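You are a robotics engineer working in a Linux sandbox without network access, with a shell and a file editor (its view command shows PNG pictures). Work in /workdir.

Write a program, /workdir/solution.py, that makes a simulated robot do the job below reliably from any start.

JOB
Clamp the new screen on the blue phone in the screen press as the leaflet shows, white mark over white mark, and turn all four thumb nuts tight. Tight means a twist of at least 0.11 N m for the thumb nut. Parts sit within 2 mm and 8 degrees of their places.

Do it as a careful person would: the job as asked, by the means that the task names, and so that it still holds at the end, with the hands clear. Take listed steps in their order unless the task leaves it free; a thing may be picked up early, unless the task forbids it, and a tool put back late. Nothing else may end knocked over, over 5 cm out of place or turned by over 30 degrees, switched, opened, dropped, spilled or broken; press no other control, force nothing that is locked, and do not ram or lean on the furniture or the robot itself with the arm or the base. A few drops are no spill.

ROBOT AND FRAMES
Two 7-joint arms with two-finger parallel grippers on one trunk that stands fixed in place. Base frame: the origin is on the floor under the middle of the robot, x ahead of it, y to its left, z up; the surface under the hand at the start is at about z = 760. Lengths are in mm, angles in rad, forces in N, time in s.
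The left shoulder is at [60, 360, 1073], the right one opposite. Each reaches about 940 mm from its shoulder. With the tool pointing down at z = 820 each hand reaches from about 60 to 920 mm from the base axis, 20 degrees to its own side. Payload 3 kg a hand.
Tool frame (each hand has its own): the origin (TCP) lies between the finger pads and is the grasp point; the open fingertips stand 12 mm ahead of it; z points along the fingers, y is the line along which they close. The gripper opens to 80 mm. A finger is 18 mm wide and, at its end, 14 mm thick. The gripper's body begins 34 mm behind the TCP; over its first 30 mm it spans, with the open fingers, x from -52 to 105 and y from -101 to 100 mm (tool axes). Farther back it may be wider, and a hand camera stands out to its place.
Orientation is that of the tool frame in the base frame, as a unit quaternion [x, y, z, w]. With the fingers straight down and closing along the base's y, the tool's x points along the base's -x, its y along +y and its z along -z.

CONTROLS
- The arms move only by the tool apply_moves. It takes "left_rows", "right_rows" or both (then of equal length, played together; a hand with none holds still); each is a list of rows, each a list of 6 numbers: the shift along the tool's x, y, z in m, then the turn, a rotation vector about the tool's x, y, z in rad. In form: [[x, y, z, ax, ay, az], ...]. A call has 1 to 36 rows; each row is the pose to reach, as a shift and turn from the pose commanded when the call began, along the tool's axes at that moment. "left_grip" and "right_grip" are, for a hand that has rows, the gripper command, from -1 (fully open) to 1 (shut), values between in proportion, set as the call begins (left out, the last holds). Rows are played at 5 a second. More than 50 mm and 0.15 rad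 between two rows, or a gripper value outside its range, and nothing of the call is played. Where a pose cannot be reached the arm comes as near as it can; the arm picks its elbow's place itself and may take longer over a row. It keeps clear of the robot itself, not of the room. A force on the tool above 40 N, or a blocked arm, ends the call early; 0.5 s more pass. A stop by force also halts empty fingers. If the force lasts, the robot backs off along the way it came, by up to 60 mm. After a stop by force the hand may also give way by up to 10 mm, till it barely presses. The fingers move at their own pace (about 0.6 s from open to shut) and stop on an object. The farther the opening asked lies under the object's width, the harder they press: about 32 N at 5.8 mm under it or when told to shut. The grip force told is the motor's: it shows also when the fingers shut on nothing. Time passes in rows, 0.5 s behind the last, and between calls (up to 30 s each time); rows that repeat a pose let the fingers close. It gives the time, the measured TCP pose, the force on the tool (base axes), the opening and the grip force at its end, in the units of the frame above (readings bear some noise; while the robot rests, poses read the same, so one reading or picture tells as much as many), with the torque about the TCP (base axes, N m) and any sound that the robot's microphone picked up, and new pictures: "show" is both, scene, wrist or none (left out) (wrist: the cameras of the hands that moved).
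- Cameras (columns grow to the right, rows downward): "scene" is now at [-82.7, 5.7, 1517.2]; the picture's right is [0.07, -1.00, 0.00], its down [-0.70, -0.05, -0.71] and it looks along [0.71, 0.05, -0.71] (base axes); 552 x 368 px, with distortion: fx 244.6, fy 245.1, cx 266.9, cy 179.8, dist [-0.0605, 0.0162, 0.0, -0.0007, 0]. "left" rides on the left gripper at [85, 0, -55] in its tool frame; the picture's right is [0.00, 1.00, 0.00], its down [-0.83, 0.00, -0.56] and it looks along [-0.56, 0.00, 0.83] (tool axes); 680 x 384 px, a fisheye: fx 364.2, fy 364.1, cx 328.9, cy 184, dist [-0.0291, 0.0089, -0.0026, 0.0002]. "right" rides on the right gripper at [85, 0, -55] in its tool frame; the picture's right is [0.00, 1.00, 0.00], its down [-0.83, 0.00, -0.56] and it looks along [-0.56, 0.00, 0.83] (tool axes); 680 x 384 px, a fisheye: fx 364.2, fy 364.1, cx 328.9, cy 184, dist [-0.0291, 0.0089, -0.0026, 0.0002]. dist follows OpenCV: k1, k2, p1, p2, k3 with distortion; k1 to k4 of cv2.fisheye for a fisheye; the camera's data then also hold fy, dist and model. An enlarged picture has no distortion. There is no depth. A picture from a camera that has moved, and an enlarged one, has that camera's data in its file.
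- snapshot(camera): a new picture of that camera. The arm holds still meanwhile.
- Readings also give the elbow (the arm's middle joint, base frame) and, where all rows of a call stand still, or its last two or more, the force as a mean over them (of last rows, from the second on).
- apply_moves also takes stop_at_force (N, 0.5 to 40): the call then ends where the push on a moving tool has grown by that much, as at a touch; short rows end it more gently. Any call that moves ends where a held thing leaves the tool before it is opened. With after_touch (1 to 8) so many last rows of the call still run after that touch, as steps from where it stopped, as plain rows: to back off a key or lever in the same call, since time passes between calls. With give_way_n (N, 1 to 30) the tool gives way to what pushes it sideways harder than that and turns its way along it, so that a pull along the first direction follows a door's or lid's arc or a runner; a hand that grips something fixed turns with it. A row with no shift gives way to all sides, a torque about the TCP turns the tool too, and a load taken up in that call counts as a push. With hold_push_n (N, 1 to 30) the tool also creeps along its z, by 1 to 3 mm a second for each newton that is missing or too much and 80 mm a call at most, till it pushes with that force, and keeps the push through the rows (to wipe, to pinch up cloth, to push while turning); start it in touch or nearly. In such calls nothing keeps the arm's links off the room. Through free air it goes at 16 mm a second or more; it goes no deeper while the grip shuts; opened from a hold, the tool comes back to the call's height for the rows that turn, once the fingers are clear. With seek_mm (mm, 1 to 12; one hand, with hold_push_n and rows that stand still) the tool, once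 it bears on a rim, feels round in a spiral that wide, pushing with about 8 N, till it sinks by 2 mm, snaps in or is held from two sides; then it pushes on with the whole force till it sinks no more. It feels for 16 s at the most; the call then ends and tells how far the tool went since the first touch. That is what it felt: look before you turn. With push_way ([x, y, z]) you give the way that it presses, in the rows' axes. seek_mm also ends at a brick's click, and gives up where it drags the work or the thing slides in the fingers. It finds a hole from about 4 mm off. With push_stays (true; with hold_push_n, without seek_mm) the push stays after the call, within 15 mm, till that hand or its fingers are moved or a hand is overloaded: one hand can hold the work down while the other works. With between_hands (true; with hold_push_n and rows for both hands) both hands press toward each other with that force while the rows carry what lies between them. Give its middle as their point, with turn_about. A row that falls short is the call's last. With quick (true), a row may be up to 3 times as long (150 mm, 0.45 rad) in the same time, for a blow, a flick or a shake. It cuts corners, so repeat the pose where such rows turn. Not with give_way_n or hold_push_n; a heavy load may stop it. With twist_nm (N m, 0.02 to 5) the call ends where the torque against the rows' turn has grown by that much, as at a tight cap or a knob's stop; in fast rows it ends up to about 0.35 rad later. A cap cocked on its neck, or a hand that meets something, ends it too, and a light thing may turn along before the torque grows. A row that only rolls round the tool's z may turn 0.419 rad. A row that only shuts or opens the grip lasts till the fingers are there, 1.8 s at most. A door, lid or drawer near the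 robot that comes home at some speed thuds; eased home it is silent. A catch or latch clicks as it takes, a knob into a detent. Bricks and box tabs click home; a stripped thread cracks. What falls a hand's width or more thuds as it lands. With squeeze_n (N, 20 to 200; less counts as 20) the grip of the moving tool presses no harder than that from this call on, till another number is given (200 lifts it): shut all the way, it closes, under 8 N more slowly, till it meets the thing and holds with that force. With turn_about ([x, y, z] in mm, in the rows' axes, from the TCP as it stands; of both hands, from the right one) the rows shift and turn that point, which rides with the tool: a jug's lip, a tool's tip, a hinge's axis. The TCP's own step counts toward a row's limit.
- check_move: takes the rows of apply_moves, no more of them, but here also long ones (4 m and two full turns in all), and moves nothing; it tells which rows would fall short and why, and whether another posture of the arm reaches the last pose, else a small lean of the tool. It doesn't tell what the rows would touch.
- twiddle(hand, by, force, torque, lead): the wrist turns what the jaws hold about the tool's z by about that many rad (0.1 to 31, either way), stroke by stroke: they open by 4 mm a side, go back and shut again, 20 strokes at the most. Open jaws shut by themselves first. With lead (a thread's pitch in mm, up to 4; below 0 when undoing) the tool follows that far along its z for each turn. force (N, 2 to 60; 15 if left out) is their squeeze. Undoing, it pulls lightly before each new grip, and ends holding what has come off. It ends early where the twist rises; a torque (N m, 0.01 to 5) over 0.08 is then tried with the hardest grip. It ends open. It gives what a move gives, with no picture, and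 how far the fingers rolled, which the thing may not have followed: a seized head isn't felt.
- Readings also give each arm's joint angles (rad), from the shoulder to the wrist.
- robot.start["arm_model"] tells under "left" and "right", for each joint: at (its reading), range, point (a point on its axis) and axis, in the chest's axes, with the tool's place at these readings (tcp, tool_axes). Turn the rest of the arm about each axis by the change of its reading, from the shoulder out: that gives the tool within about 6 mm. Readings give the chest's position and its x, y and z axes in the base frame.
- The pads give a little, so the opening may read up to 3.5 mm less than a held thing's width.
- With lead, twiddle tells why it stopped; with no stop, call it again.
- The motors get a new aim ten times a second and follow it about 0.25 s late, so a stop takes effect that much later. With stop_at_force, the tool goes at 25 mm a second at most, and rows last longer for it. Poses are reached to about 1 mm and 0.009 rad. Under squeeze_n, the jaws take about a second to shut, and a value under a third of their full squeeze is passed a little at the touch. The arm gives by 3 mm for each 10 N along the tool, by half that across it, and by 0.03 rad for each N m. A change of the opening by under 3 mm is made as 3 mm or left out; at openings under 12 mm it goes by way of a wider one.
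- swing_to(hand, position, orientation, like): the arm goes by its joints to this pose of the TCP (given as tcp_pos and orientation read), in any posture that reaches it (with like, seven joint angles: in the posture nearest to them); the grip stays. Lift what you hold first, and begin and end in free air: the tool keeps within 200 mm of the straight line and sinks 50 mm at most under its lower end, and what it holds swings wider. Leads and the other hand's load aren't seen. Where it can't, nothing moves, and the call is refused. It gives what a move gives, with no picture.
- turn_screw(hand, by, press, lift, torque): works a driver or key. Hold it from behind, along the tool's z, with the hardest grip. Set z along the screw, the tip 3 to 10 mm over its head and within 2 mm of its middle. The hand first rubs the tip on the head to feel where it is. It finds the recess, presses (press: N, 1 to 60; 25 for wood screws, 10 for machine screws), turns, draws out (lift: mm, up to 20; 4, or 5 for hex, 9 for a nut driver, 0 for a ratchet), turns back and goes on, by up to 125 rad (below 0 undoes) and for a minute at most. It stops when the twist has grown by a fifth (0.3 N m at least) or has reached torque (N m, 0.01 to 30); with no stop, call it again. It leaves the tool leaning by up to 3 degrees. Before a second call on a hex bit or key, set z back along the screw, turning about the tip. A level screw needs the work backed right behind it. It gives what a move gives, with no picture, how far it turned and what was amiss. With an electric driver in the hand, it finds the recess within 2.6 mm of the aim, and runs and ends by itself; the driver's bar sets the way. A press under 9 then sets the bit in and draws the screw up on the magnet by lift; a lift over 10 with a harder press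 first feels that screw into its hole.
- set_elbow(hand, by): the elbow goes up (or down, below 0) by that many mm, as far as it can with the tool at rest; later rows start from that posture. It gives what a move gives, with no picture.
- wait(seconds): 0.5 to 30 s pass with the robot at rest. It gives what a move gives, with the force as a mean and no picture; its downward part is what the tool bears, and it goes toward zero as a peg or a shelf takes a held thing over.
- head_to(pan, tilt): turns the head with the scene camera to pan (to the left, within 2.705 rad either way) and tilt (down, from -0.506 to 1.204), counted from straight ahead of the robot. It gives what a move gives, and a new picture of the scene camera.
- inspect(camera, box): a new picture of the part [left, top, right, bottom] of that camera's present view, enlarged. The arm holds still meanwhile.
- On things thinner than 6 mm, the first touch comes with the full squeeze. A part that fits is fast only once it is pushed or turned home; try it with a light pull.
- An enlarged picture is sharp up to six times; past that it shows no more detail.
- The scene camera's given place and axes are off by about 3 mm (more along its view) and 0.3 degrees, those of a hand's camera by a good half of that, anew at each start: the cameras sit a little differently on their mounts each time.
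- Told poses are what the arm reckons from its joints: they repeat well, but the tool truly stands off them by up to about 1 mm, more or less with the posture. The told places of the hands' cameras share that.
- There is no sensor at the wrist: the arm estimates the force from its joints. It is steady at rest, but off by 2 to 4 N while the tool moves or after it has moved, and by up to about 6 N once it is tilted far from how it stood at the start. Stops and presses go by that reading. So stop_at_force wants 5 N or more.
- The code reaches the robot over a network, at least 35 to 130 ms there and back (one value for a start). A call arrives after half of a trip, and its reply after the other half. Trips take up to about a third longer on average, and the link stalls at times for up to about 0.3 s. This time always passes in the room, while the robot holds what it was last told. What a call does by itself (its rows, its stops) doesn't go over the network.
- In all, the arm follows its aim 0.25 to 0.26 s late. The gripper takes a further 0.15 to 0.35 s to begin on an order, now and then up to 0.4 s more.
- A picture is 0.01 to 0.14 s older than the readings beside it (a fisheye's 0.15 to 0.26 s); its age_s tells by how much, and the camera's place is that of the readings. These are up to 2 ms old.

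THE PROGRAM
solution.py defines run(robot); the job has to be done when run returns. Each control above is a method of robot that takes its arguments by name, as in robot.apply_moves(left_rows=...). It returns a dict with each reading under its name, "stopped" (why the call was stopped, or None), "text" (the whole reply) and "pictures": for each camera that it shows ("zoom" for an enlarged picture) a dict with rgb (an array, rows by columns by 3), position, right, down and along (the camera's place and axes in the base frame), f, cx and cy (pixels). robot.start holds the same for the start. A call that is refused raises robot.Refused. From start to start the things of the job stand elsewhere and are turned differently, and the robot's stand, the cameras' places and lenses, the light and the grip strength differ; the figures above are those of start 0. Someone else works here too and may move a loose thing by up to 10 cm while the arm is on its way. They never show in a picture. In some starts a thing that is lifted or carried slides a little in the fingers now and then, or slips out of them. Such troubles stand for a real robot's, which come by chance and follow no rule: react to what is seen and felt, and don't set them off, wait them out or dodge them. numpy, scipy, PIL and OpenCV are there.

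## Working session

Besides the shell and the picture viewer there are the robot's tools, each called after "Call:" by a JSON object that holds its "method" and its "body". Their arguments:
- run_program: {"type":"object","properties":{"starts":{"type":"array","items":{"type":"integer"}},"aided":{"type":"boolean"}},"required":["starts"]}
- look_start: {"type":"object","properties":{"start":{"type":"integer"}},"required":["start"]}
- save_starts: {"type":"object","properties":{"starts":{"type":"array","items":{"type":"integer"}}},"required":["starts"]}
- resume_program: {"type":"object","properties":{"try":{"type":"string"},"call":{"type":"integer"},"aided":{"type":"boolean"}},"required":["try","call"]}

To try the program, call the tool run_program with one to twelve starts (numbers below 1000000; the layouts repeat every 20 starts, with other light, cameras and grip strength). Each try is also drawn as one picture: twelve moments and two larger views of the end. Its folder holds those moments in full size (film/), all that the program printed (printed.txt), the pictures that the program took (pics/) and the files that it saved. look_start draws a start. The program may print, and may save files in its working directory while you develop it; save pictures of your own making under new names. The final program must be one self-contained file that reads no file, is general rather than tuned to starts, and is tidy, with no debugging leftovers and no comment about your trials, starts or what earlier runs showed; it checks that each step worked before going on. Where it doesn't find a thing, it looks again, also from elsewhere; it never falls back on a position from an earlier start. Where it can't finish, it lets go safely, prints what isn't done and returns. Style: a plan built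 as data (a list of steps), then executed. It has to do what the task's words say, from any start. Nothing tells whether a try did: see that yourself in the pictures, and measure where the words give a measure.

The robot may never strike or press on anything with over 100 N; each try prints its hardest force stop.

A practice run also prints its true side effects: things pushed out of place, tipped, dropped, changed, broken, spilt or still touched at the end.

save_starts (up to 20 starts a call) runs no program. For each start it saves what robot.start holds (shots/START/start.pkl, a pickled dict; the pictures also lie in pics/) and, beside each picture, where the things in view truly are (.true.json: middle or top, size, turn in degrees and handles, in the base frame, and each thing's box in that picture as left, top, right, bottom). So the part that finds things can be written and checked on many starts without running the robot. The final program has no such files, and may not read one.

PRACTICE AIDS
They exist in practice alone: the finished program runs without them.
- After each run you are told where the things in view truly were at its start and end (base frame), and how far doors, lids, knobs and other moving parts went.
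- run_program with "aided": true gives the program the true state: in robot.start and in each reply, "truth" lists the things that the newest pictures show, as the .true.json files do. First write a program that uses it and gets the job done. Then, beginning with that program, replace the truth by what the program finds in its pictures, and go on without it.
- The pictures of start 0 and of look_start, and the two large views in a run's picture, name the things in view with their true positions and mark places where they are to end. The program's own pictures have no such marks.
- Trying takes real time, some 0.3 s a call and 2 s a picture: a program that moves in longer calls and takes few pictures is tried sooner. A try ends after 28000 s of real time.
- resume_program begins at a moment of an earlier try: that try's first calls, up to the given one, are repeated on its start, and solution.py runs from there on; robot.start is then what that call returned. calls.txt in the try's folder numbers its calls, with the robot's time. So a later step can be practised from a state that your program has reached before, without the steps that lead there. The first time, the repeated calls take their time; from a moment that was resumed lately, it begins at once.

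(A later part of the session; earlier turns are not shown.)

```bash
cd /workdir && cat src/a_geometry.py src/c_survey.py
```

```text
"""Clamp a new screen on the phone in the screen press.

The head camera surveys the table. Each hand calibrates its own camera on the press. Every part is
then measured from close by, grasped, measured again in the hand, set down under a force guard and
checked. Last, the four thumb nuts are run down and tightened crosswise.

Lengths are in mm, angles in rad. A pose is a 4 x 4 matrix in the base frame. A part's origin is the
middle of its underside, with x along its length (toward the white mark, if it has one).
"""
from collections import Counter, namedtuple
from copy import copy
from functools import lru_cache
from itertools import product, takewhile

import cv2
import numpy as np
from numpy.linalg import inv, norm
from scipy.optimize import linear_sum_assignment
from scipy.spatial.transform import Rotation


class Setback(Exception):
    """A step did not work out and may be tried again."""


# ---------------------------------------------------------------------------------------- frames

X, Y, Z = np.eye(3)


def pose(shift=(0, 0, 0), turn=(0, 0, 0)):
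    """The pose with this shift and this rotation vector."""
    matrix = np.eye(4)
    matrix[:3, :3] = cv2.Rodrigues(np.array(turn, float))[0]
    matrix[:3, 3] = shift
    return matrix


def frame(origin, axes):
    """The pose with this origin and these axes as its columns."""
    matrix = pose(origin)
    matrix[:3, :3] = axes
    return matrix


def carry(matrix, points):
    return np.asarray(points, float) @ matrix[:3, :3].T + matrix[:3, 3]


def turn_of(matrix):
    return Rotation.from_matrix(matrix[:3, :3]).as_rotvec()


def heading(matrix):
    return np.arctan2(matrix[1, 0], matrix[0, 0])


def slope(matrix):
    return np.arccos(np.clip(matrix[2, 2], -1, 1))


def level(matrix, z):
    """The upright pose with the same heading at height z."""
    return pose((*matrix[:2, 3], z), heading(matrix) * Z)


def wrap(angle, period=2 * np.pi):
    return (angle + period / 2) % period - period / 2


class Box:
    """A block between two corners in its own frame; it hides things or is in the way."""

    def __init__(self, place, low, high):
        low, high = np.array(low, float), np.array(high, float)
        self.place = place @ pose((low + high) / 2)
        self.half = (high - low) / 2
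        self.inward = inv(self.place)
        self.low, self.high = self.corners().min(0), self.corners().max(0)

    def corners(self):
        return carry(self.place, self.half * list(product((-1, 1), repeat=3)))

    def distance(self, points):
        over = np.abs(carry(self.inward, points)) - self.half
        return norm(np.maximum(over, 0), axis=-1) + np.minimum(over.max(-1), 0)

    def hides(self, eye, points):
        start = carry(self.inward, eye)
        ray = carry(self.inward, points) - start + 1e-9
        low, high = (-self.half - start) / ray, (self.half - start) / ray
        enter, leave = np.minimum(low, high).max(-1), np.maximum(low, high).min(-1)
        return (enter < leave) & (enter < 1) & (leave > 0)

    def skin(self, spacing):
        """Points all over the surface."""
        lines = [np.linspace(-h, h, int(np.ceil(2 * h / spacing)) + 1) for h in self.half]
        grid = np.stack(np.meshgrid(*lines), -1).reshape(-1, 3)
        return carry(self.place, grid[np.isclose(np.abs(grid), self.half).any(1)])


class Drum(Box):
    """The upright cylinder within such a block."""

    def distance(self, points):
        inside = carry(self.inward, points)
        over = np.stack([norm(inside[..., :2], axis=-1), np.abs(inside[..., 2])], -1) - self.half[1:]
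        return norm(np.maximum(over, 0), axis=-1) + np.minimum(over.max(-1), 0)


# ---------------------------------------------------------------------------------------- shapes


def rectangle(x0, x1, half_width):
    return np.array([(x0, -half_width), (x1, -half_width), (x1, half_width), (x0, half_width)], float)


def polygon(radius, corners, centre=(0, 0)):
    angles = np.arange(corners) * 2 * np.pi / corners
    return centre + radius * np.c_[np.cos(angles), np.sin(angles)]


def rounded(length, width, radius):
    arc = polygon(radius, 16)
    signs = np.array([(1, 1), (-1, 1), (-1, -1), (1, -1)])
    inner = signs * (length / 2 - radius, width / 2 - radius)
    return np.vstack([inner[k] + arc[np.arange(4 * k, 4 * k + 5) % 16] for k in range(4)])


def line(start, end, spacing):
    """Edge samples along a line, as rows of point and direction."""
    start, along = np.array(start, float), np.subtract(end, start)
    count = max(1, round(norm(along) / spacing))
    points = start + np.outer((np.arange(count) + 0.5) / count, along)
    return np.c_[points, np.tile(along / norm(along), (count, 1))]


def loop(outline, z, spacing):
    ends = np.c_[outline, np.full(len(outline), z)]
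    return np.vstack([line(a, b, spacing) for a, b in zip(ends, np.roll(ends, -1, 0))])


class Prism:
    """A convex outline drawn up to a height, with prints or holes on its top and maybe a collar below."""

    solid = Box

    def __init__(self, outline, height, spacing, prints=(), sunk=0, collar=0, bevel=0.02):
        self.height, self.sunk, self.collar, self.bevel = height, sunk, collar, bevel
        self.size = np.append(2 * outline.max(0), height)
        self.rim = loop(outline, height, spacing)
        self.foot = loop(outline, collar, 2 * spacing)
        self.top = np.vstack([self.rim] + [loop(p, height - sunk, spacing) for p in prints])

    def box(self, place, grow=0):
        half = self.size / 2 + grow
        return self.solid(place, (-half[0], -half[1], 0), (half[0], half[1], self.height + grow))

    def edges(self, eye):
        """The edge samples that show from the eye, which is given in the shape's frame."""
        sight = eye - self.foot[:, :3]
        facing = (np.cross(self.foot[:, 3:], Z) * sight).sum(1) > 0.12 * norm(sight, axis=1)
        return np.vstack([self.top, self.foot[facing]])


class Press(Prism):
    """The base plate with its four threaded studs and eight guide pins."""

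    STUDS = np.array([(-43, 40), (43, -40), (43, 40), (-43, -40)], float)
    PINS = np.array([(i * x, j * y) for x, y in ((33, 58), (14, 73.5)) for i in (-1, 1) for j in (-1, 1)])
    DECK, PIN_TOP, STUD_TOP = 16, 43, 70

    def __init__(self):
        super().__init__(rectangle(-55.6, 55.6, 87.6), self.DECK, 3)
        tips = [loop(polygon(2, 10, s), self.STUD_TOP, 9) for s in self.STUDS]
        tips += [loop(polygon(1.1, 6, p), self.PIN_TOP, 9) for p in self.PINS]
        self.top = np.vstack([self.rim] + tips)

    def edges(self, eye):
        posts = [(s, self.STUD_TOP - 18, self.STUD_TOP - 4) for s in self.STUDS]
        posts += [(p, self.DECK + 2, self.PIN_TOP - 6) for p in self.PINS]
        flanks = []
        for centre, low, high in posts:
            toward = (eye[:2] - centre) / norm(eye[:2] - centre)
            lean = min(3.03 / norm(eye[:2] - centre), 1)
            for side in (-1, 1):
                at = centre + 3.03 * (lean * toward + side * np.sqrt(1 - lean ** 2) * toward[::-1] * (1, -1))
                flanks.append(line((*at, low), (*at, high), 2))
        return np.vstack([self.top] + flanks)


class Leaflet:
    """The sheet that leans back behind the press; its origin is the middle of its lower edge."""

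    HALF_WIDTH, LENGTH, LEAN = 210, 300, np.radians(30)
    size, bevel = np.array([150, 420, 260]), 0.02

    def edges(self, eye):
        w, up = self.HALF_WIDTH, 130 * np.array([np.sin(self.LEAN), 0, np.cos(self.LEAN)])
        return np.vstack([line(-w * Y, w * Y, 5), line(w * Y, w * Y + up, 3), line(-w * Y, up - w * Y, 3)])

    def box(self, place):
        w = self.HALF_WIDTH
        return Box(place @ pose(turn=self.LEAN * Y), (0, -w, -5), (150, w, self.LENGTH + 5))


class Part(Prism):
    """A kind of part, of which there are so many. Its symmetry is 1, 2, or 0 if it is round."""

    def __init__(self, name, count, symmetry, *prism, **details):
        super().__init__(*prism, **details)
        self.name, self.count, self.symmetry = name, count, symmetry
        self.solid = Box if symmetry else Drum


PRESS, LEAFLET, BOARD = Press(), Leaflet(), Prism(rounded(270, 660, 8), 6, 8)
BED_PAD = Part("red bed pad", 1, 2, rounded(139.6, 58.6, 9), 5, 3)
PHONE = Part("blue phone", 1, 1, rounded(139.8, 58.8, 9), 9, 3, sunk=2, prints=[
    rectangle(-64.3, 56.1, 23.6), rectangle(24, 52.1, 20), rectangle(15, 19.9, 20),
    rectangle(-60.1, -44.1, 8), rectangle(57.9, 66, 10.1)])
SCREEN = Part("new screen", 1, 1, rounded(135.9, 54.9, 7), 3.5, 2.5, prints=[
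    rectangle(57.9, 65, 10.1), rectangle(60.7, 62.1, 6)])
CUSHION = Part("green cushion pad", 1, 2, rounded(139.6, 58.6, 9), 5, 3)
PLATE = Part("press plate", 1, 2, rounded(139.4, 58.4, 9), 8, 3)
BAR = Part("clamp bar", 2, 2, rectangle(-53.8, 53.8, 8.8), 10, 3, bevel=0.3, prints=[
    polygon(3.85, 24, (x, 0)) for x in (-43, 43)])
WASHER = Part("washer", 4, 0, polygon(9.03, 40), 6, 1.5, prints=[polygon(3.5, 20)])
NUT = Part("thumb nut", 4, 0, polygon(13.05, 12), 14, 1.5, collar=4, prints=[polygon(3.3, 16)])


# ---------------------------------------------------------------------------------------- survey

TABLE_Z = 760
BOARD_Z = TABLE_Z + BOARD.height
LYING_FLAT = (3, 3, 3, 0.001, 0.001, 0.05)
LYING_ANYHOW = (3, 3, 4, 0.2, 0.2, 0.15)
TUMBLED = (6, 6, 10, 0.3, 0.3, 0.2)
HALF_TURN = np.radians(np.arange(-90, 90, 3))
SLAB = Prism(rounded(138, 57, 8), 10, 3)
FLAT_PARTS = {BED_PAD: 0.2, PHONE: 0.3, SCREEN: 0.15, CUSHION: 0.2, PLATE: 0}  # with the share of edges that hardly show


class Thing:
    """A part that lies somewhere, and how often each hand has failed with it.

    Of a nut, also the turns that it was given, the yaw at which the fingers last lay flat on it, and
    the place in which it proved tight.
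    """

    def __init__(self, part, place):
        self.part, self.place, self.failures = part, place, Counter()
        self.turns, self.flats, self.proved = 0.0, 0.0, None

    def box(self, grow=0):
        return self.part.box(self.place, grow)


def turned(z, headings):
    return [pose(z * Z, angle * Z) for angle in headings]


def find_board(top):
    guess = spot(top, BOARD.rim, turned(TABLE_Z, np.radians(np.arange(-30, 31))), 1, 3)[0].place
    sight = top.camera[:3, 3] - guess[:3, 3]
    nudges = product((-5, 0, 5), (-4, 0, 4), np.arange(-12, 13, 4), (-0.008, 0, 0.008))
    guesses = [pose((x, y, 0) + sight * z / sight[2]) @ guess @ pose(turn=turn * Z) for x, y, z, turn in nudges]
    fits = [refine([top], BOARD, guess, (5, 5, 10, 0.006, 0.006, 0.02), 4) for guess in guesses]
    return max(fits, key=lambda fit: fit.support - 6 * slope(fit.place))


def find_press(top, board):
    guesses = [s.place for s in spot(top, PRESS.rim, turned(BOARD_Z, HALF_TURN), 12, 2) if on_bench(board, s.place)]
    return best(Fit(board, 0.0), *(locate(top, PRESS, [guess], [3 * X, 3 * Y], 1, LYING_FLAT) for guess in guesses[:5]))


def find_leaflet(top, board):
    guess = board @ pose((BOARD.size[0] / 2 + 10, 0, 5))
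    return locate(top, LEAFLET, [guess], [30 * X, 150 * Y], 1.5, (3, 3, 0.1, 0.001, 0.001, 0.02))


def on_bench(board, place):
    """Whether a place lies on the board or close to it."""
    x, y, _ = carry(inv(board), place[:3, 3])
    return -200 < x < 260 and abs(y) < 455


def grid(xs, ys, z):
    return [(x, y, z) for x in xs for y in ys]


def tell_apart(top, faces, parts, grey):
    """Share out the flat parts among the top faces that were seen, each the right way round."""

    def likeness(face, part):
        red, green, blue = np.median(top.colours(face, grid(np.linspace(-55, 55, 9), (-15, 0, 15), 0)), 0) / grey
        coloured = BED_PAD if red > 1.6 * green else CUSHION if green > max(1.25 * red, 1.4 * blue) else None
        guess = pose(-part.height * Z) @ face
        turns = [half + nudge for half in (0, np.pi) for nudge in (-0.03, 0, 0.03)]
        fit = locate(top, part, [guess @ pose(turn=turn * Z) for turn in turns], [4 * X, 4 * Y], 1, LYING_FLAT)
        colour_fits = coloured is (part if part in (BED_PAD, CUSHION) else None)
        return Fit(fit.place, colour_fits * (fit.support + FLAT_PARTS[part]))

    fits = [[likeness(face, part) for part in parts] for face in faces]
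    merits = np.reshape([fit.support for row in fits for fit in row], (len(faces), len(parts)))
    return [Thing(parts[k], fits[n][k].place) for n, k in zip(*linear_sum_assignment(-merits)) if merits[n, k] > 0.6]


def find_things(top, scene):
    """The loose parts that lie about flat on the bench in a view from above."""
    grey = np.median(top.colours(scene.board, grid(np.linspace(-120, 120, 13), np.linspace(-310, 310, 31), 6)), 0)
    taken = [LEAFLET.box(scene.leaflet), PRESS.box(scene.press)]

    def spots(shape, edges, headings, shrink, suits):
        for place, support in spot(top, edges, turned(BOARD_Z, headings), 40, shrink):
            free = not any(box.hides(top.camera[:3, 3], carry(place, shape.height * Z)) for box in taken)
            if free and on_bench(scene.board, place) and suits(place, support):
                taken.append(shape.box(place, 3))
                yield place

    def blueness(place, points):
        red, _, blue = np.median(top.colours(place, points), 0) / grey
        return blue / red

    def is_bar(place, support):
        along = grid(np.linspace(-30, 30, 9), (-4, 0, 4), BAR.height)
        return support > (0.66 if blueness(place, along) > 1.7 else 0.85)

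    slabs = spots(SLAB, SLAB.rim, HALF_TURN, 2, lambda place, support: support > 0.8)
    wanted = [part for part in FLAT_PARTS if all(laid.part is not part for laid in scene.laid)]
    things = tell_apart(top, [place @ pose(SLAB.height * Z) for place in slabs], wanted, grey)
    things += [Thing(BAR, place) for place in spots(BAR, BAR.top, HALF_TURN, 1.5, is_bar)]
    knob = np.vstack([loop(polygon(12.8, 40), NUT.height - 1, 9), loop(polygon(3.3, 16), NUT.height - 1, 9)])
    for part, edges, radius, least in ((NUT, knob, 8, 0.72), (WASHER, WASHER.top, 6.2, 0.66)):
        ring = loop(polygon(radius, 12), part.height, 9)[:, :3]
        found = spots(part, edges, [0], 1, lambda place, support: support > least and blueness(place, ring) < 1.4)
        things += [Thing(part, place) for place in found]
    return things


def convincing(fit):
    """Whether a fit shows a loose part. The steeper it is, the more easily it matches by chance."""
    return fit.support > 0.65 + 0.3 * slope(fit.place) and fit.place[2, 3] > TABLE_Z - 5


def find_fallen(views, part, region):
    """Fits of a part in any posture within a box, in two views from different places; the best first."""
    if part.symmetry:
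        tips = list(product((0, -0.35, 0.35), (0, -0.25, 0.25, -0.5, 0.5)))
        headings = np.arange(0, 2 * np.pi / part.symmetry, 0.06)
    else:
        tips, headings = [(0, 0), *polygon(0.3, 8), *polygon(0.6, 8)], [0]
    guesses = [pose((*region.place[:2, 3], BOARD_Z + rise), angle * Z) @ pose(turn=(*tip, 0))
               for rise in (3, 23, 43, 63) for angle in headings for tip in tips]
    top = from_above(views[:1], region.low, region.high, BOARD_Z + 25)
    fits = []
    for place, _ in spot(top, part.top, guesses, 14, 2 if part.symmetry else 1):
        place = refine(views[:1], part, place, TUMBLED, 5).place
        sight = place[:3, 3] - views[0].camera[:3, 3]
        place = locate(views[1], part, [place], [sight * 45 / norm(sight)], 1.5, TUMBLED).place
        fits.append(refine(views, part, place, TUMBLED, 3))
    return sorted(fits, key=lambda fit: -fit.support)


def postures(part, place, heights):
    """Ways in which a part may lie near a place: turned a little, tipped, or higher or lower."""
    length, width, height = part.size
    if part.symmetry:
        tips = [(0, 0), (6 / width, 0), (-6 / width, 0), (0, 7 / length), (0, -7 / length)]
        turns = [pose(turn=angle * Z) @ pose(turn=(*tip, 0)) for tip in tips for angle in (-0.08, -0.04, 0, 0.04, 0.08)]
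    else:
        turns = [pose()] + [pose(turn=(*tip, 0)) for angle in (0.15, 0.55) for tip in polygon(angle, 8)]
    return [pose(rise * Z) @ place @ pose(height * Z) @ turn @ pose(-height * Z) for turn in turns for rise in heights]


class Scene:
    """What is known of the bench. The places of laid parts are kept in the frame of the press."""

    def __init__(self, board, leaflet, press):
        self.board, self.leaflet, self.press = board, leaflet, press
        self.loose, self.laid, self.risers = [], [], []

    def shift(self, change):
        self.board, self.leaflet, self.press = (change @ place for place in (self.board, self.leaflet, self.press))
        for thing in self.loose:
            thing.place = change @ thing.place

    def spare(self, part):
        return [thing for thing in self.loose if thing.part is part]

    def lacks(self, part):
        """Whether some part of this kind is neither laid nor known to lie about."""
        return sum(thing.part is part for thing in self.loose + self.laid) < part.count

    def is_new(self, views, part, fit):
        """Whether a fit shows a part that is lacking, rather than a known thing that looks like it."""

        def close(place):
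            return norm((place - fit.place)[:2, 3]) < 12

        if not convincing(fit) or not self.lacks(part) or any(close(thing.place) for thing in self.loose):
            return False
        similar = [thing for thing in self.laid if abs(thing.part.size[0] - part.size[0]) < 15]
        under = [thing for thing in similar if close(self.press @ thing.place)][-1:]
        return all(thing.part is not part and
                   refine(views, thing.part, self.press @ thing.place, LYING_FLAT, 1).support < fit.support - 0.05
                   for thing in under)

    def floors(self):
        return [Box(self.board, (-600, -900, -50), (600, 900, 0)), BOARD.box(self.board)] + self.risers

    def stack(self):
        return [thing.part.box(self.press @ thing.place) for thing in self.laid]

    def walls(self):
        """The leaflet, and the two ends of the room that the job may take up."""
        ends = [Box(self.board @ pose(y * Y), (-600, -100, 0), (600, 100, 150)) for y in (-620, 620)]
        return [LEAFLET.box(self.leaflet)] + ends

    def posts(self):
        posts = [(stud, PRESS.STUD_TOP) for stud in PRESS.STUDS] + [(pin, PRESS.PIN_TOP) for pin in PRESS.PINS]
        return [Box(self.press @ pose((*at, 0)), (-3, -3, 0), (3, 3, top)) for at, top in posts]

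    def supports(self):
        """What the fingertips may come very near to."""
        return self.floors() + [PRESS.box(self.press)] + self.stack()

    def obstacles(self, besides=None):
        """What the hand should keep well away from."""
        return self.walls() + self.posts() + [thing.box(1) for thing in self.loose if thing is not besides]

    def in_press(self, thing):
        return (np.abs(carry(inv(self.press), thing.place[:3, 3])[:2]) < PRESS.size[:2] / 2).all()

    def note_risers(self, thing):
        """A flat part that lay level above the board leaves the two ribs behind that it lay on."""
        above = thing.place[2, 3] - carry(self.board, BOARD.height * Z)[2]
        if thing.part in FLAT_PARTS and 5 < above < 9 and slope(thing.place) < 0.03 and not self.in_press(thing):
            self.risers += [Box(thing.place @ pose(x * X), (-4, -23, -8), (4, 23, 0)) for x in (-35, 35)]

    def renew(self, things):
        """Take over a new list of loose things, but keep what is known of those that have not moved."""
        known, self.loose = self.loose, [thing for thing in self.loose if self.in_press(thing)]
        for thing in things:
            same = [old for old in known if old.part is thing.part and norm((old.place - thing.place)[:2, 3]) < 9]
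            self.loose.append(same[0] if same and same[0] not in self.loose else thing)
```

```bash
cd /workdir && sed -n 280,322p src/f_job.py; cat src/b_vision.py; cat dev/ed.py; cat build.py
```

```text
    def drag(self, hand, thing, place):
        """Slide a thing to a place close by, with the fingertips pressing lightly on its top."""
        top = hand.upright(thing.place @ pose((thing.part.height - thing.part.sunk) * Z))

        def effort(tool):
            return hand.strain(tool) + crowding(self.scene, tool, 4, thing)

        tool = min((top @ pose(turn=angle * Z) for angle in (0, 0.5, -0.5, 1, -1, 1.5)), key=effort)
        if effort(tool) == np.inf:
            raise Setback(f"the fingers find no room at the {thing.part.name}")
        self.travel(hand, backed(tool, 25), opening=4)
        hand.grip(4)
        hand.feel_to(hand.stance_for(backed(tool, 2)))
        hand.move([hand.stance_for(backed(tool, -2.5))], step=1, stop_at_force=2 * GUARD)
        start = hand.aim
        hand.move([start + (*(place - thing.place)[:2, 3], 0, 0, 0, 0)], step=2, stop_at_force=2 * GUARD)
        dbg("dragged", (place - thing.place)[:2, 3], (hand.aim - start)[:2], hand.force)  # DBG
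        thing.place = pose((*0.7 * (hand.aim - start)[:2], 0)) @ thing.place
        self.step_back(hand)

    def make_room(self, part):
        """Drag a part that is too hemmed in to be grasped a little way into the open."""
        thing = min(self.scene.spare(part), key=lambda thing: thing.failures.total())
        hand = self.handiest(thing.place)
        thing.failures[hand] += 1
        self.measure(hand, thing, hand.upright(thing.place))
        if not grasps(self.scene, hand, thing, None):
            self.drag(hand, thing, roomier(self.scene, thing))

    def fetch(self, part, seat):
        """Get a part into a hand that reaches the seat, by way of the other hand if need be."""
        for _ in range(6):
            if self.load:
                break
            if not self.scene.spare(part):
                self.seek(part)
            elif choice := self.choose(part, seat):
                self.take(*choice, seat)
            elif choice := self.choose(part, None):
                self.take(*choice, None)
                if self.load:
                    self.put_aside(self.hands.values())


# ---------------------------------------------------------------------------------------- vision

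Fit = namedtuple("Fit", "place support")


def best(*fits):
    return max(fits, key=lambda fit: fit.support)


class View:
    """A picture without distortion, the pose of its camera, and the boxes known to hide things."""

    def __init__(self, rgb, camera, focal, centre, blockers=()):
        self.rgb, self.camera, self.focal, self.centre = rgb, camera, focal, np.array(centre, float)
        self.blockers = list(blockers)
        self.size = np.array(rgb.shape[1::-1])
        self.tone = cv2.GaussianBlur(16 * np.sqrt(rgb.astype(np.float32) + 8), (0, 0), 0.9)
        self.faint = max(1.2, 2.5 * np.median(norm(np.diff(self.tone, axis=1), axis=2)))

    def behind(self, *boxes):
        """The same view with more boxes known to hide things."""
        view = copy(self)
        view.blockers = self.blockers + list(boxes)
        return view

    def pixels(self, points):
        """Where points in the camera's frame show."""
        return self.focal * points[..., :2] / np.maximum(points[..., 2:], 1) + self.centre

    def colours(self, place, points):
        at = self.pixels(carry(inv(self.camera) @ place, points)).astype(np.float32)
        return cv2.remap(self.rgb, at[None], None, cv2.INTER_LINEAR)[0].astype(float)

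    def outline(self, shape, place, in_camera=None):
        """The shape's edge samples in sight: their points, pixels and normals in the picture."""
        in_camera = inv(self.camera) @ place if in_camera is None else in_camera
        edges = shape.edges(inv(in_camera)[:3, 3])
        at = self.pixels(carry(in_camera, edges[:, :3]))
        along = self.pixels(carry(in_camera, edges[:, :3] + 0.1 * edges[:, 3:])) - at
        seen = ((at > 4) & (at < self.size - 5)).all(1)
        for box in self.blockers:
            seen &= ~box.hides(self.camera[:3, 3], carry(place, edges[:, :3]))
        normal = along[:, ::-1] * (1, -1) / (norm(along, axis=1, keepdims=True) + 1e-9)
        return edges[seen, :3], at[seen], normal[seen]

    def probe(self, at, normal, width):
        """The offset and the strength of the likeliest edge across each sample."""
        reach = int(2.5 * width + 3)
        steps = np.arange(-reach, reach + 1)
        across = at[:, None] + steps[None, :, None] * normal[:, None]
        along = normal[:, None, ::-1] * (1, -1)
        profile = np.mean([cv2.remap(self.tone, (across + k * along).astype(np.float32), None, cv2.INTER_LINEAR,
                                     borderMode=cv2.BORDER_REPLICATE) for k in (-1.5, 0, 1.5)], 0)
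        rise = norm(profile[:, 2:] - profile[:, :-2], axis=2) / 2
        before, peak, after = rise[:, :-2], rise[:, 1:-1], rise[:, 2:]
        offset = steps[2:-2] + np.clip(0.5 * (before - after) / np.minimum(before - 2 * peak + after, -1e-6), -0.5, 0.5)
        strength = peak ** 2 / (peak ** 2 + self.faint ** 2) * ((peak >= before) & (peak > after))
        best = (strength * peak ** 0.3 * np.exp(-0.5 * (offset / width) ** 2)).argmax(1)
        rows = np.arange(len(at))
        return offset[rows, best], strength[rows, best]

    def grain(self, shrink):
        """Edge strength and direction at a coarser scale, as numbers with twice the edge's angle."""
        tone = cv2.resize(self.tone, None, fx=1 / shrink, fy=1 / shrink, interpolation=cv2.INTER_AREA)
        dx, dy = (cv2.Sobel(tone, cv2.CV_32F, *d) / 8 for d in ((1, 0), (0, 1)))
        field = ((dx + 1j * dy) ** 2).sum(2)
        field = field / (np.abs(field) + 2 * self.faint ** 2)
        return field.astype(np.complex64)

    def scale(self, place):
        """Pixels per mm at a place."""
        return self.focal / carry(inv(self.camera), place[:3, 3])[2]


def align(views, shape, model, doubt, rough):
    """Pull a shape's edges onto those in the pictures.

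    model(x) gives the shape's place and each camera's pose; doubt holds the prior spread of each x;
    rough is how far off, in mm, the edges may lie at first. Returns x and the share of edges found.
    """
    x, doubt = np.zeros(len(doubt)), np.array(doubt, float)

    def in_cameras(values):
        place, cameras = model(values)
        return [inv(camera) @ place for camera in cameras]

    for share in (1, 1, 0.7, 0.5, 0.35, 0.25, 0.15, 0.1, 0.1):
        place, now = model(x)[0], in_cameras(x)
        nudged = [in_cameras(x + 1e-4 * unit) for unit in np.eye(len(x))]
        rows, misses, weights, widths, near = [], [], [], [], []
        for k, view in enumerate(views):
            points, at, normal = view.outline(shape, place, now[k])
            if len(points) < 12:
                return x, 0.0
            width = max(1.4, share * rough * view.scale(place))
            offset, strength = view.probe(at, normal, width)
            rows.append(np.stack([((view.pixels(carry(m[k], points)) - at) * normal).sum(1) / 1e-4 for m in nudged], 1))
            misses.append(offset)
            weights.append(strength)
            widths.append(np.full(len(at), width))
            near.append(np.abs(offset) < max(1.2, 0.25 * view.scale(place)))
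        rows, misses, weights, widths, near = map(np.concatenate, (rows, misses, weights, widths, near))
        step = np.zeros(len(x))
        for _ in range(3):
            weight = weights / (1 + ((misses - rows @ step) / (0.7 * widths)) ** 2) ** 2 / widths ** 2
            step = np.linalg.solve(rows.T @ (rows * weight[:, None]) + np.diag(doubt ** -2),
                                   rows.T @ (weight * misses) - x / doubt ** 2)
        x = x + step
    return x, float(np.mean(near & (weights > 0.5)))


def refine(views, shape, place, doubt, rough):
    """Fit a shape near a place. Doubt is along and about its own axes; a bevel blurs its width."""

    def model(x):
        widened = np.diag([1, 1 + 2 * x[6] / shape.size[1], 1, 1])
        return place @ pose(x[:3], x[3:6]) @ widened, [view.camera for view in views]

    x, support = align(views, shape, model, [*doubt, shape.bevel], rough)
    return Fit(place @ pose(x[:3], x[3:6]), support)


def locate(view, shape, guesses, spans, pitch, doubt):
    """Try each guess at all shifts within the spans (vectors), then refine the likeliest few."""
    shrink = max(1.0, 0.8 * pitch * view.scale(guesses[0]))
    grain = view.grain(shrink)
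    counts = [int(np.ceil(norm(span) / pitch)) for span in spans]
    shifts = np.array(list(product(*(np.linspace(-1, 1, 2 * n + 1) for n in counts)))) @ np.array(spans, float)
    inward, found = inv(view.camera), []
    for guess in guesses:
        points, _, normal = view.outline(shape, guess)
        if len(points) < 12:
            continue
        at = view.pixels(carry(inward @ guess, points) + (shifts @ inward[:3, :3].T)[:, None])
        cell = np.clip(((at + 0.5) / shrink).astype(int), 0, np.array(grain.shape[::-1]) - 1)
        score = (grain[cell[..., 1], cell[..., 0]] * (normal @ (1, -1j)) ** 2).real.mean(1)
        found.append((score.max(), pose(shifts[score.argmax()]) @ guess))
    found.sort(key=lambda f: -f[0])
    return best(Fit(guesses[0], 0.0), *(refine([view], shape, place, doubt, pitch) for _, place in found[:6]))


def from_above(views, low, high, z):
    """Join pictures taken from one spot into one that looks straight down, 1 mm to a pixel at height z."""
    eye = views[0].camera[:3, 3]
    xs, ys = np.arange(high[0], low[0], -1.0), np.arange(high[1], low[1], -1.0)
    ground = np.stack(np.broadcast_arrays(xs[:, None], ys[None], z), -1)
    total, weights = np.zeros(ground.shape), np.full(ground.shape[:2], 1e-6)
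    for view in views:
        at = view.pixels(carry(inv(view.camera), ground)).astype(np.float32)
        weight = np.clip(np.minimum(at - 1, view.size - 2 - at).min(-1) / 40, 0, 1) ** 2
        total += weight[..., None] * cv2.remap(view.rgb, at, None, cv2.INTER_CUBIC)
        weights += weight
    camera = frame(eye, np.c_[-Y, -X, -Z])
    return View((total / weights[..., None]).astype(np.uint8), camera, eye[2] - z, (ys[0] - eye[1], xs[0] - eye[0]))


def spot(top_view, edges, guesses, count, shrink):
    """The places in a view from above where edges match best. Each guess gives a height and a posture."""
    grain = top_view.grain(shrink)
    planes = np.ascontiguousarray(grain.real), np.ascontiguousarray(-grain.imag)
    middle = edges[:, 2].mean() * Z
    best, winner = np.full(grain.shape, -1.0), np.zeros(grain.shape, int)
    for k, guess in enumerate(guesses):
        centre, at, ahead = (top_view.pixels(carry(inv(top_view.camera) @ guess, points))
                             for points in (middle, edges[:, :3], edges[:, :3] + edges[:, 3:]))
        cells = np.round((at - centre) / shrink).astype(int)
        half = np.abs(cells).max()
        kernel = np.zeros((2 * half + 1,) * 2, np.complex64)
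        np.add.at(kernel, tuple(half + cells.T[::-1]), np.exp(2j * np.angle((ahead - at) @ (1j, 1))) / len(edges))
        score = sum(cv2.filter2D(plane, -1, weights.copy(), borderType=cv2.BORDER_CONSTANT)
                    for plane, weights in zip(planes, (kernel.real, kernel.imag)))
        winner[score > best] = k
        best = np.maximum(best, score)
    peaks = np.argwhere(best >= cv2.dilate(best, np.ones((7, 7))))
    places = []
    for row, column in sorted(peaks, key=lambda peak: -best[tuple(peak)])[:count]:
        guess = guesses[winner[row, column]]
        top = carry(guess, middle)
        offset = ((np.array([column, row]) + 0.5) * shrink - 0.5 - top_view.centre) / top_view.scale(pose(top))
        shift = top_view.camera[:2, 3] - offset[::-1] - top[:2]
        places.append(Fit(pose((*shift, 0)) @ guess, best[row, column]))
    return places
def sub(f,a,b,n=1):
    s=open(f).read();assert s.count(a)>=1,(f,a);assert n==0 or s.count(a)==n,(f,a,s.count(a));open(f,'w').write(s.replace(a,b))
def between(f,a,b,new):
    s=open(f).read();i=s.index(a);j=s.index(b,i) if b else len(s);open(f,'w').write(s[:i]+new+s[j:])
A,B,C,D,E_,F,G=[f'/workdir/src/{n}.py' for n in'a_geometry b_vision c_survey d_hand e_planner f_job g_plan'.split()]
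import glob,sys,re
src=''.join(open(f).read() for f in sorted(glob.glob('/workdir/src/*.py')))
if 'final' in sys.argv:
    src=''.join(l for l in src.splitlines(True) if '# DBG' not in l)
else:
    src+=open('/workdir/dev/dbg.py').read()
    for a in sys.argv[1:]: src+='\n'+(open(a).read() if a.endswith('.py') else a)+'\n'
open('/workdir/solution.py','w').write(src);compile(src,'solution.py','exec');print(len(src.splitlines()),'lines')
```

```bash
cd /workdir && ls dev; cat dev/tw.py; cat /tmp/mock.py; ls dev/*.py | head -80; nproc
```

```text
bad.py
cal0.py
cal1.py
cal2.py
cal3.py
collect011.py
crop.py
dbg.py
ed.py
fix.pk
fix2.pk
lib.py
lint.py
nuts.py
nuts2.py
pv.py
raw.py
s1.py
s2.py
s3.py
s5.py
s6.py
src_v1
src_v2
src_v3
sum.py
sv.py
t1.py
t2.py
t3.py
t4.py
t5.py
t6.py
t7.py
t8.py
t9.py
tops.py
tw.py
v0.py
x1.py
x2.py
x3.py
x4.py
x_bare.py
x_corner.py
x_curve.py
x_firm.py
x_lib.py
x_lock.py
x_noise.py
x_push.py
x_rub.py
x_track.py
x_twist.py
x_wig.py
import sys,re
run=sys.argv[1]; lim=int(sys.argv[2]) if len(sys.argv)>2 else 999
skip=int(sys.argv[3]) if len(sys.argv)>3 else 0
out=[];cur=None;on=False
for l in open(f'runs/{run}/log.txt'):
    if l.startswith('== 22'): on=True
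    if not on: continue
    if l.startswith('=='):
        if 'run the' not in l: out.append(l.strip()); cur=None
    elif l.startswith('nut'):
        m=re.match(r'nut \((.*?)\) \S+ \[\s*(\S+)\s+(\S+)\s+(\S+)\s*\] \[\s*(\S+)\s+(\S+)\s+(\S+)\s*\] (\S+)',l)
        if m[1]!=cur: out.append(f'{m[1]:9s}'); cur=m[1]
        out[-1]+=f' <{float(m[4]):.1f}@{float(m[7])%30:.0f}>'
    elif l.startswith('twiddle'):
        p=l.split(); out[-1]+=f' TW {p[1]}:{p[2]} {"-" if p[4]=="None" else "S" if "torque" in l else "X"}'
    elif l.startswith('  twist'):
        p=l.split(); out[-1]+=f' {float(p[1]):.0f}{"R" if p[2]=="True" else "-"}{p[4]}'
    elif l.startswith('  crept') and 'False' not in l: out[-1]+=' crept '+l.split()[1]
    elif l.startswith('Setback'): out.append(l.strip()); cur=None
print('\n'.join(out[skip:lim]))
import os,pickle; os.chdir('/tmp'); exec(open('/workdir/solution.py').read())
class Rb:
    class Refused(Exception): pass
    last={'clock':0}
    def rep(s,side):
        h=job.hands[side]; T=s.T[side]
        yaw=s.yaw[side]
        return {f'{side}_orientation':Rotation.from_matrix(T[:3,:3]).as_quat(),f'{side}_tcp_pos':T[:3,3],f'{side}_gripper_width':s.w,f'{side}_wrist_force':[0,0,0],f'{side}_moment':[0,0,s.tq],f'{side}_joint angles':[0]*6+[h.sign*(yaw-h.bearing(T))],'stopped':None,'text':''}
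    def apply_moves(s,**k):
        side='left' if 'left_rows' in k else 'right'; s.side=side
        r=k[side+'_rows'][-1]; s.T[side]=s.T[side]@pose(np.array(r[:3])*1000,r[3:]); 
        new=stance_of(s.T[side],s.yaw[side])[3]; d=s.yaw[side]-new; s.yaw[side]=new
        if side+'_grip' in k: s.shut=k[side+'_grip']>0.9; s.w=23.5 if s.shut else 40*(1-k[side+'_grip']); s.tq=0
        elif s.shut:
            s.ang+=d
            if s.ang>6: s.w=23.5+min(1.7,(s.ang-6)*6); s.tq=0.3
        _print(side,len(k[side+'_rows']),np.round(r,4),{a:b for a,b in k.items() if 'rows' not in a},round(new,2),s.T[side][:3,3])
        return s.rep(side)
    def wait(s,**k): return s.rep(s.side)
rb=Rb(); job=load_state(rb,'/workdir/runs/039_start53/state26.pk')
rb.T={k:h.tool for k,h in job.hands.items()}; rb.yaw={k:h.stance[3] for k,h in job.hands.items()}; rb.w=35; rb.tq=0; rb.shut=False; rb.ang=3
h=job.hands['right']; nut=job.nut_on((-43,40)); 
_print(h.aim,nut.flats)
h.go(h.aim*[1,1,1,0,0,0])
_print(job.twist(h,nut))
dev/bad.py
dev/cal0.py
dev/cal1.py
dev/cal2.py
dev/cal3.py
dev/collect011.py
dev/crop.py
dev/dbg.py
dev/ed.py
dev/lib.py
dev/lint.py
dev/nuts.py
dev/nuts2.py
dev/pv.py
dev/raw.py
dev/s1.py
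dev/s2.py
dev/s3.py
dev/s5.py
dev/s6.py
dev/sum.py
dev/sv.py
dev/t1.py
dev/t2.py
dev/t3.py
dev/t4.py
dev/t5.py
dev/t6.py
dev/t7.py
dev/t8.py
dev/t9.py
dev/tops.py
dev/tw.py
dev/v0.py
dev/x1.py
dev/x2.py
dev/x3.py
dev/x4.py
dev/x_bare.py
dev/x_corner.py
dev/x_curve.py
dev/x_firm.py
dev/x_lib.py
dev/x_lock.py
dev/x_noise.py
dev/x_push.py
dev/x_rub.py
dev/x_track.py
dev/x_twist.py
dev/x_wig.py
2
```

```bash
cd /workdir && cp -r src dev/src_v4 && cat dev/dbg.py && for s in 56 60 51; do echo "--- $s"; python3 dev/tw.py 040_start$s; done
```

```text
# DEBUG HELPERS
import pickle, time
from PIL import Image
np.set_printoptions(precision=2, suppress=True, linewidth=200)
_N = [0]
_LOG = open("log.txt", "w")
def show(T): return f'{T[:3,3]} h {np.degrees(heading(T)):.1f} t {np.degrees(slope(T)):.1f}'
def delta(T): return f'{T[:3,3]} {np.degrees(turn_of(T)).round(1)}'
def dbg(*a, pic=None):
    tag = ""
    if pic:
        _N[0] += 1
        v, items = pic
        tag = f"#{_N[0]}"
        pickle.dump(dict(jpg=cv2.imencode(".png", v.rgb)[1], camera=v.camera, focal=v.focal, centre=v.centre,
                         blockers=[(b.place, b.half) for b in v.blockers],
                         items=[(getattr(s, "name", "press"), p) for s, p in items]), open(f"v{_N[0]:03d}.pk", "wb"))
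    print(*a, tag, file=_LOG, flush=True)
_print = print
def print(*a, **k):
    _print(*a, **k)
    if "file" not in k: _print(*a, file=_LOG, flush=True)

_STD = ('clock', 'left_', 'right_', 'chest', 'head', 'left joints', 'right joints')
class Spy:
    """Logs every call."""
    def __init__(s, robot): s._r = robot; s._truth = []; s.calls = 0; s.start = robot.start; s.Refused = robot.Refused; s.f = open("replies.txt", "w"); s.last = robot.start
    def __getattr__(s, name):
        fn = getattr(s._r, name)
        def call(**k):
            s.calls += 1
            o = fn(**k)
            side = next((d for d in ("left", "right") if d + "_rows" in k or k.get("hand") == d), None)
            ex = " | ".join(l for l in o["text"].split("\n") if not l.startswith(_STD))[:300] if name != "inspect" else ""
            ks = {a: (len(b), np.array(b[-1]) * [1000, 1000, 1000, 1, 1, 1]) if "rows" in a else b for a, b in k.items()}
            rd = [o.get("clock")] + ([np.array(o[side + "_tcp_pos"]), np.array(o[side + "_wrist_force"]), o[side + "_gripper_width"], np.array(o[side + "_joint angles"])] if side and side + "_tcp_pos" in o else [])
            _print(s.calls, name, ks, *rd, ex, file=s.f, flush=True)
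            if o.get("truth"): s._truth = o["truth"]
            if "clock" in o: s.last = o
            return o
        return call
def truth(job, *names, near=None):
    T = getattr(job.robot, "_truth", [])
    near = job.scene.press if near is None else near
    return "TRUE " + "; ".join(f'{t["name"].split()[-1]} {t["centre"]} {t["yaw"]} {t["tilt"]} {t["foot_top_z"]}' for t in T if any(n in t["name"] for n in names) and norm(np.subtract(t["centre"][:2], near[:2, 3])) < 75) if T else ""
def save_state(job, number):
    r = job.robot
    for o in (job, *job.hands.values()): o.robot = None
    for h in job.hands.values(): h.lens = dict(h.lens, rgb=np.empty(h.lens["rgb"].shape[:2] + (0,)))
    class P(pickle.Pickler):
        def persistent_id(s, o): return o.name if isinstance(o, Part) else ("class", o.__name__) if isinstance(o, type) and o.__name__ in ("Job", "Hand", "Scene", "Thing", "Box", "Load") else None
    with open(f"state{number:02d}.pk", "wb") as f: P(f).dump(job)
    for o in (job, *job.hands.values()): o.robot = r
    return f"call {r.calls} clock {r.last.get('clock')}"
def load_state(robot, path):
    class U(pickle.Unpickler):
        def persistent_load(s, i): return globals()[i[1]] if isinstance(i, tuple) else next(p for p in globals().values() if isinstance(p, Part) and p.name == i)
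    job = U(open(path, "rb")).load()
    for o in (job, *job.hands.values()): o.robot = robot
    return job
FIRST, RESUME = 0, None
def resumed(robot):
    return load_state(robot, f"/workdir/runs/{RESUME}/state{FIRST:02d}.pk") if RESUME else None
_Job = Job.__init__
def _init(self, robot):
    if not RESUME: _Job(self, robot)
Job.__init__ = _init
--- 56
43, 40    <62.6@7> TW 9.4:9.425 -
-43, -40  <62.1@21> TW 9.4:9.425 -
43, -40   <62.3@22> TW 9.4:9.425 -
-43, 40   <62.2@7> TW 9.4:9.425 -
== 26 tighten the nuts crosswise call 700 clock 1461.2
43, 40    <61.2@6> 113-0.0 135-0.0 135-0.0 56R0.07 <60.0@20> 12R0.23 <60.1@20>
-43, -40  <60.3@11> 113-0.01 90R-0.01 <59.8@19> 90R-0.01 <59.6@2> 23R0.13 <59.6@11>
43, -40   <60.9@10> 113--0.02 135--0.1 135--0.16 45R0.21 <59.8@9> 12R0.23 <59.8@10>
-43, 40   <60.8@7> 112-0.03 135-0.14 124R0.04 <59.9@8> 11R0.13 <59.9@5> 11R0.13 <59.9@1>
43, 40    <60.4@13> crept -7.7 102R0.22 <60.1@20> 11R0.18 <60.2@20>
-43, -40  <59.9@21> 56R0.09 <59.9@11> 23R0.09 <59.9@1> 12R0.07 <59.9@28>
43, -40   <59.9@7> crept -2.8 101R0.1 <59.8@10> 11R0.18 <59.7@9>
-43, 40   <59.9@1> 12R0.12 <59.8@30> 12R0.12 <59.9@28> 12R0.1 <59.9@27>
43, 40    <60.1@21>
-43, -40  <59.9@1> 34R0.12 <59.9@21> 34R0.08 <59.8@24> 23R0.1 <59.8@8>
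43, -40   <59.9@26> crept -13.2 56R0.12 <59.8@9> 12R0.12 <59.8@10> 12R0.19 <59.8@10>
-43, 40   <59.8@26> 12R0.16 <59.9@25> 11R0.18 <59.9@23> 11R0.12 <59.8@21>
43, 40    <60.1@20>
-43, -40  <60.0@19> 45R0.06 <59.9@20> 22R0.05 <59.8@7> 11R0.08 <59.8@4>
43, -40   <59.8@27> crept -12.4 57R0.15 <59.7@10> 11R0.22 <59.6@11>
-43, 40   <59.9@21> 12R0.13 <59.8@21> 11R0.17 <59.8@21> 11R0.13 <59.8@21>
43, 40    <60.2@20>
-43, -40  <59.9@30> 67R0.07 <59.7@20> 22R0.05 <59.8@10> 11R0.1 <59.8@10>
43, -40   <59.8@30> crept -11.1 56R0.1 <59.7@10> 12R0.3 <59.7@10>
-43, 40   <59.7@21> 12R0.15 <59.8@21> 11R0.17 <59.8@21> 11R0.13 <59.7@21>
Setback: the thumb nuts do not stay tight.
43, 40    <60.3@20>
-43, -40  <59.8@9> 34R0.07 <59.9@2> 11R0.09 <59.8@26> 23R0.06 <59.8@6>
43, -40   <59.8@26> crept -13.7 56R0.24 <59.8@10> 12R0.12 <59.7@9> 12R0.11 <59.8@10>
-43, 40   <59.8@21> 11R0.17 <59.8@21> 11R0.19 <59.8@21>
43, 40    <60.2@20>
-43, -40  <59.8@1> 45R0.14 <59.8@23> 12R0.13 <59.8@20> 11R0.08 <59.8@15>
43, -40   <59.7@21> 57R0.18 <59.8@10> 12R0.23 <59.8@10>
-43, 40   <59.8@21>
43, 40    <60.2@20>
-43, -40  <59.8@24> 56R0.04 <59.8@4> 11R0.02 <59.8@10> 11R0.1 <59.7@9>
43, -40   <59.7@19> crept 9.3 56R0.14 <59.8@9> 11R0.18 <59.8@9>
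-43, 40   <59.7@21>
43, 40    <60.2@20>
-43, -40  <59.8@18> 11R0.18 <59.8@4> 45R0.17 <59.8@10> 11R0.1 <59.8@8>
43, -40   <59.7@17> crept 8.1 56R0.16 <59.7@8> 11R0.17 <59.7@9> 12R0.08 <59.8@10>
-43, 40   <59.7@21>
43, 40    <60.3@20>
-43, -40  <59.8@21> 45R0.09 <59.8@16> 11R0.09 <59.8@10> 12R0.13 <59.8@7>
43, -40   <59.7@17> 56R0.14 <59.8@8> 11R0.24 <59.8@9>
-43, 40   <59.7@21>
Setback: the thumb nuts do not stay tight.
--- 60
43, 40    <62.6@2> TW 9.4:9.425 -
-43, -40  <62.1@8> TW 9.4:9.425 -
43, -40   <62.4@8> TW 9.4:9.425 -
-43, 40   <62.4@21> TW 9.4:9.425 -
== 26 tighten the nuts crosswise call 568 clock 1162.3
43, 40    <61.1@18> 112--0.01 135-0.05 135-0.15 12R0.17 <60.1@1> 11R0.09 <60.1@1> 12R0.17 <60.0@0>
-43, -40  <60.4@28> 124R0.08 <60.1@11> 11R0.06 <60.1@8> 11R0.02 <60.1@2>
43, -40   <60.9@0> 112-0.07 135-0.14 124-0.08 45R0.17 <59.9@1> 11R0.14 <59.7@29> 11R0.12 <59.8@28>
-43, 40   <60.7@21> 112-0.01 124R0.06 <60.1@5> 23R0.04 <60.1@25> 12R0.15 <60.1@20>
43, 40    <60.3@22> 56R0.16 <60.2@1> 11R0.09 <60.2@1> 12R0.21 <60.1@1>
-43, -40  <60.4@2> 45R0.06 <60.3@2> 22R0.08 <60.2@22> 23R0.05 <60.2@28>
43, -40   <60.1@8> 101R0.15 <59.8@28> 12R0.22 <59.9@28>
-43, 40   <60.1@20> 11R0.03 <60.1@17> 11R0.04 <60.2@14> 12R0.01 <60.2@10>
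43, 40    <60.3@12> crept 11.2 56R0.12 <60.2@1> 12R0.26 <60.2@1>
-43, -40  <60.3@21> 68R0.1 <60.2@1> 11R0.08 <60.2@28> 11R0.08 <60.2@26>
43, -40   <60.0@11> crept 12.5 56R0.15 <59.8@28> 11R0.14 <59.9@28> 11R0.17 <59.8@29>
-43, 40   <60.2@11> 11R0.06 <60.0@7> 11R-0.05 <60.0@0> 11R0.04 <59.9@30>
43, 40    <60.2@14> crept 13.4 56R0.12 <60.2@1> 12R0.14 <60.2@1> 11R0.21 <60.2@1>
-43, -40  <60.3@12> 45R0.07 <60.2@2> 22R0.01 <60.2@20> 11R0.07 <60.2@13>
43, -40   <59.9@7> 56R0.15 <59.8@30> 11R0.11 <59.8@29> 12R0.18 <59.8@29>
-43, 40   <60.0@30> 11R0.03 <60.1@26> 11R0.04 <60.0@24> 11R0.03 <60.0@20>
43, 40    <60.2@13> crept 11.7 56R0.09 <60.1@1> 11R0.14 <60.2@1> 12R0.05 <60.2@1>
-43, -40  <60.4@9> 34R0.07 <60.3@0> 22R0.04 <60.2@18> 11R0.07 <60.1@11>
43, -40   <59.9@29>
-43, 40   <60.0@20> 22R0.04 <59.9@10> 11R0.04 <60.0@6> 22R0.03 <60.0@28>
Setback: the thumb nuts do not stay tight.
43, 40    <60.3@11> 23R0.03 <60.3@1> 45R0.07 <60.2@1> 11R0.15 <60.1@1>
-43, -40  <60.2@1> 45R0.05 <60.2@21> 22R0.07 <60.2@10> 11R0.1 <60.1@26>
43, -40   <60.0@7> crept 7.8 101R0.14 <59.9@30> 11R0.16 <59.8@29> 12R0.11 <59.8@30>
-43, 40   <60.0@29> 11R-0.01 <59.9@26> 11R0.02 <60.1@20> 11R0.06 <59.9@19>
43, 40    <60.4@22> 56R0.23 <60.4@1> 11R0.17 <60.3@0> 11R0.15 <60.4@1>
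-43, -40  <60.2@22> 135R0.08 <59.8@29> 34R0.1 <59.8@25> 11R0.09 <59.8@22>
43, -40   <59.9@9> 56R0.11 <59.8@28> 11R0.15 <59.8@28> 11R0.14 <59.8@28>
-43, 40   <60.1@19> 56R0.08 <59.9@7> 12R0.15 <59.8@7> 11R0.16 <59.9@7>
43, 40    <60.2@9> 22R0.07 <60.3@1> 45R0.13 <60.4@1> 11R0.18 <60.3@1>
-43, -40  <59.8@17> 34R0.12 <59.8@2> 22R0.09 <59.8@25> 22R0.06 <59.6@13>
43, -40   <59.9@6> 11R0.16 <59.8@28> 11R0.12 <59.8@28> 11R0.07 <59.8@28>
-43, 40   <59.8@7> 12R0.13 <59.8@7> 11R0.19 <59.8@7>
43, 40    <60.3@5> crept 4.2 11R0.15 <60.4@1> 45R0.17 <60.3@1> 11R0.03 <60.3@1>
-43, -40  <59.8@4> 34R0.08 <59.8@1> 11R0.07 <59.7@28> 11R0.08 <59.7@25>
43, -40   <59.8@3> 12R0.19 <59.9@28> 11R0.22 <59.8@27>
-43, 40   <59.9@7>
43, 40    <60.3@2> 11R0.3 <60.4@1>
-43, -40  <59.8@2> 56R0.09 <59.7@26> 11R0.08 <59.6@23> 11R0.08 <59.7@21>
43, -40   <59.8@30> crept 2.8 11R0.18 <59.8@28>
-43, 40   <59.9@7>
Setback: the thumb nuts do not stay tight.
--- 51
43, 40    <62.6@6> TW 9.4:9.425 -
-43, -40  <61.6@7> TW 9.4:9.425 -
43, -40   <62.2@21> TW 9.4:9.425 -
-43, 40   <62.2@7> TW 9.4:9.425 -
== 26 tighten the nuts crosswise call 518 clock 1171.8
43, 40    <61.1@9> 113-0.06 135-0.08 124R0.24 <60.1@7> 11R0.32 <60.1@6>
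-43, -40  <60.5@21> 113-0.04 135--0.13 135--0.03 34R0.21 <59.4@10> 12R0.2 <59.5@10>
43, -40   <60.8@21> 113--0.12 135--0.01 113R0.14 <59.8@14> 12R0.25 <59.8@6> 11R0.23 <59.9@7>
-43, 40   <60.6@8> 112-0.03 135-0.19 124R0.25 <59.5@8> 11R0.22 <59.7@7>
43, 40    <60.2@5>
-43, -40  <59.4@12> crept 2.3 11R0.24 <59.5@9> 12R0.22 <59.4@8>
43, -40   <59.8@13> crept 5.8 11R0.27 <59.8@7> 11R0.17 <59.8@7> 11R0.25 <59.7@7>
-43, 40   <59.6@10> crept 2.2 11R0.21 <59.6@7> 11R0.26 <59.6@7>
43, 40    <60.1@2> crept -4.4 56R0.23 <60.1@6> 11R0.32 <60.1@6>
-43, -40  <59.5@10>
43, -40   <59.8@6>
-43, 40   <59.7@11> crept 4.2 11R0.22 <59.6@7> 12R0.09 <59.6@7> 12R0.2 <59.7@7>
43, 40    <60.1@7>
-43, -40  <59.4@10>
43, -40   <59.8@12> crept 5.6 12R0.29 <59.8@8> 11R0.15 <59.8@7> 11R0.23 <59.8@14>
-43, 40   <59.6@8>
43, 40    <60.2@7>
-43, -40  <59.4@10>
43, -40   <59.8@13> 11R0.21 <59.8@12>
-43, 40   <59.6@8>
Setback: the thumb nuts do not stay tight.
43, 40    <60.2@8>
-43, -40  <59.5@10>
43, -40   <59.9@8> crept -4.1 11R0.22 <59.8@12> 12R0.25 <59.8@13>
-43, 40   <59.7@8>
43, 40    <60.1@7>
-43, -40  <59.5@11> crept 2.3 11R0.27 <59.5@9>
43, -40   <59.9@8> crept -5.6 11R0.29 <59.9@6>
-43, 40   <59.7@8>
43, 40    <60.1@8>
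-43, -40  <59.5@9>
43, -40   <59.8@11> crept 4.9 11R0.26 <59.8@8> 12R0.16 <59.8@14> 11R0.27 <59.9@6>
-43, 40   <59.6@8>
43, 40    <60.2@7>
-43, -40  <59.5@10>
43, -40   <59.8@11> 11R0.3 <59.9@12>
-43, 40   <59.7@8>
43, 40    <60.2@8>
-43, -40  <59.5@9>
43, -40   <60.0@7> crept -5.6 11R0.37 <59.8@6>
-43, 40   <59.7@8>
Setback: the thumb nuts do not stay tight.
```

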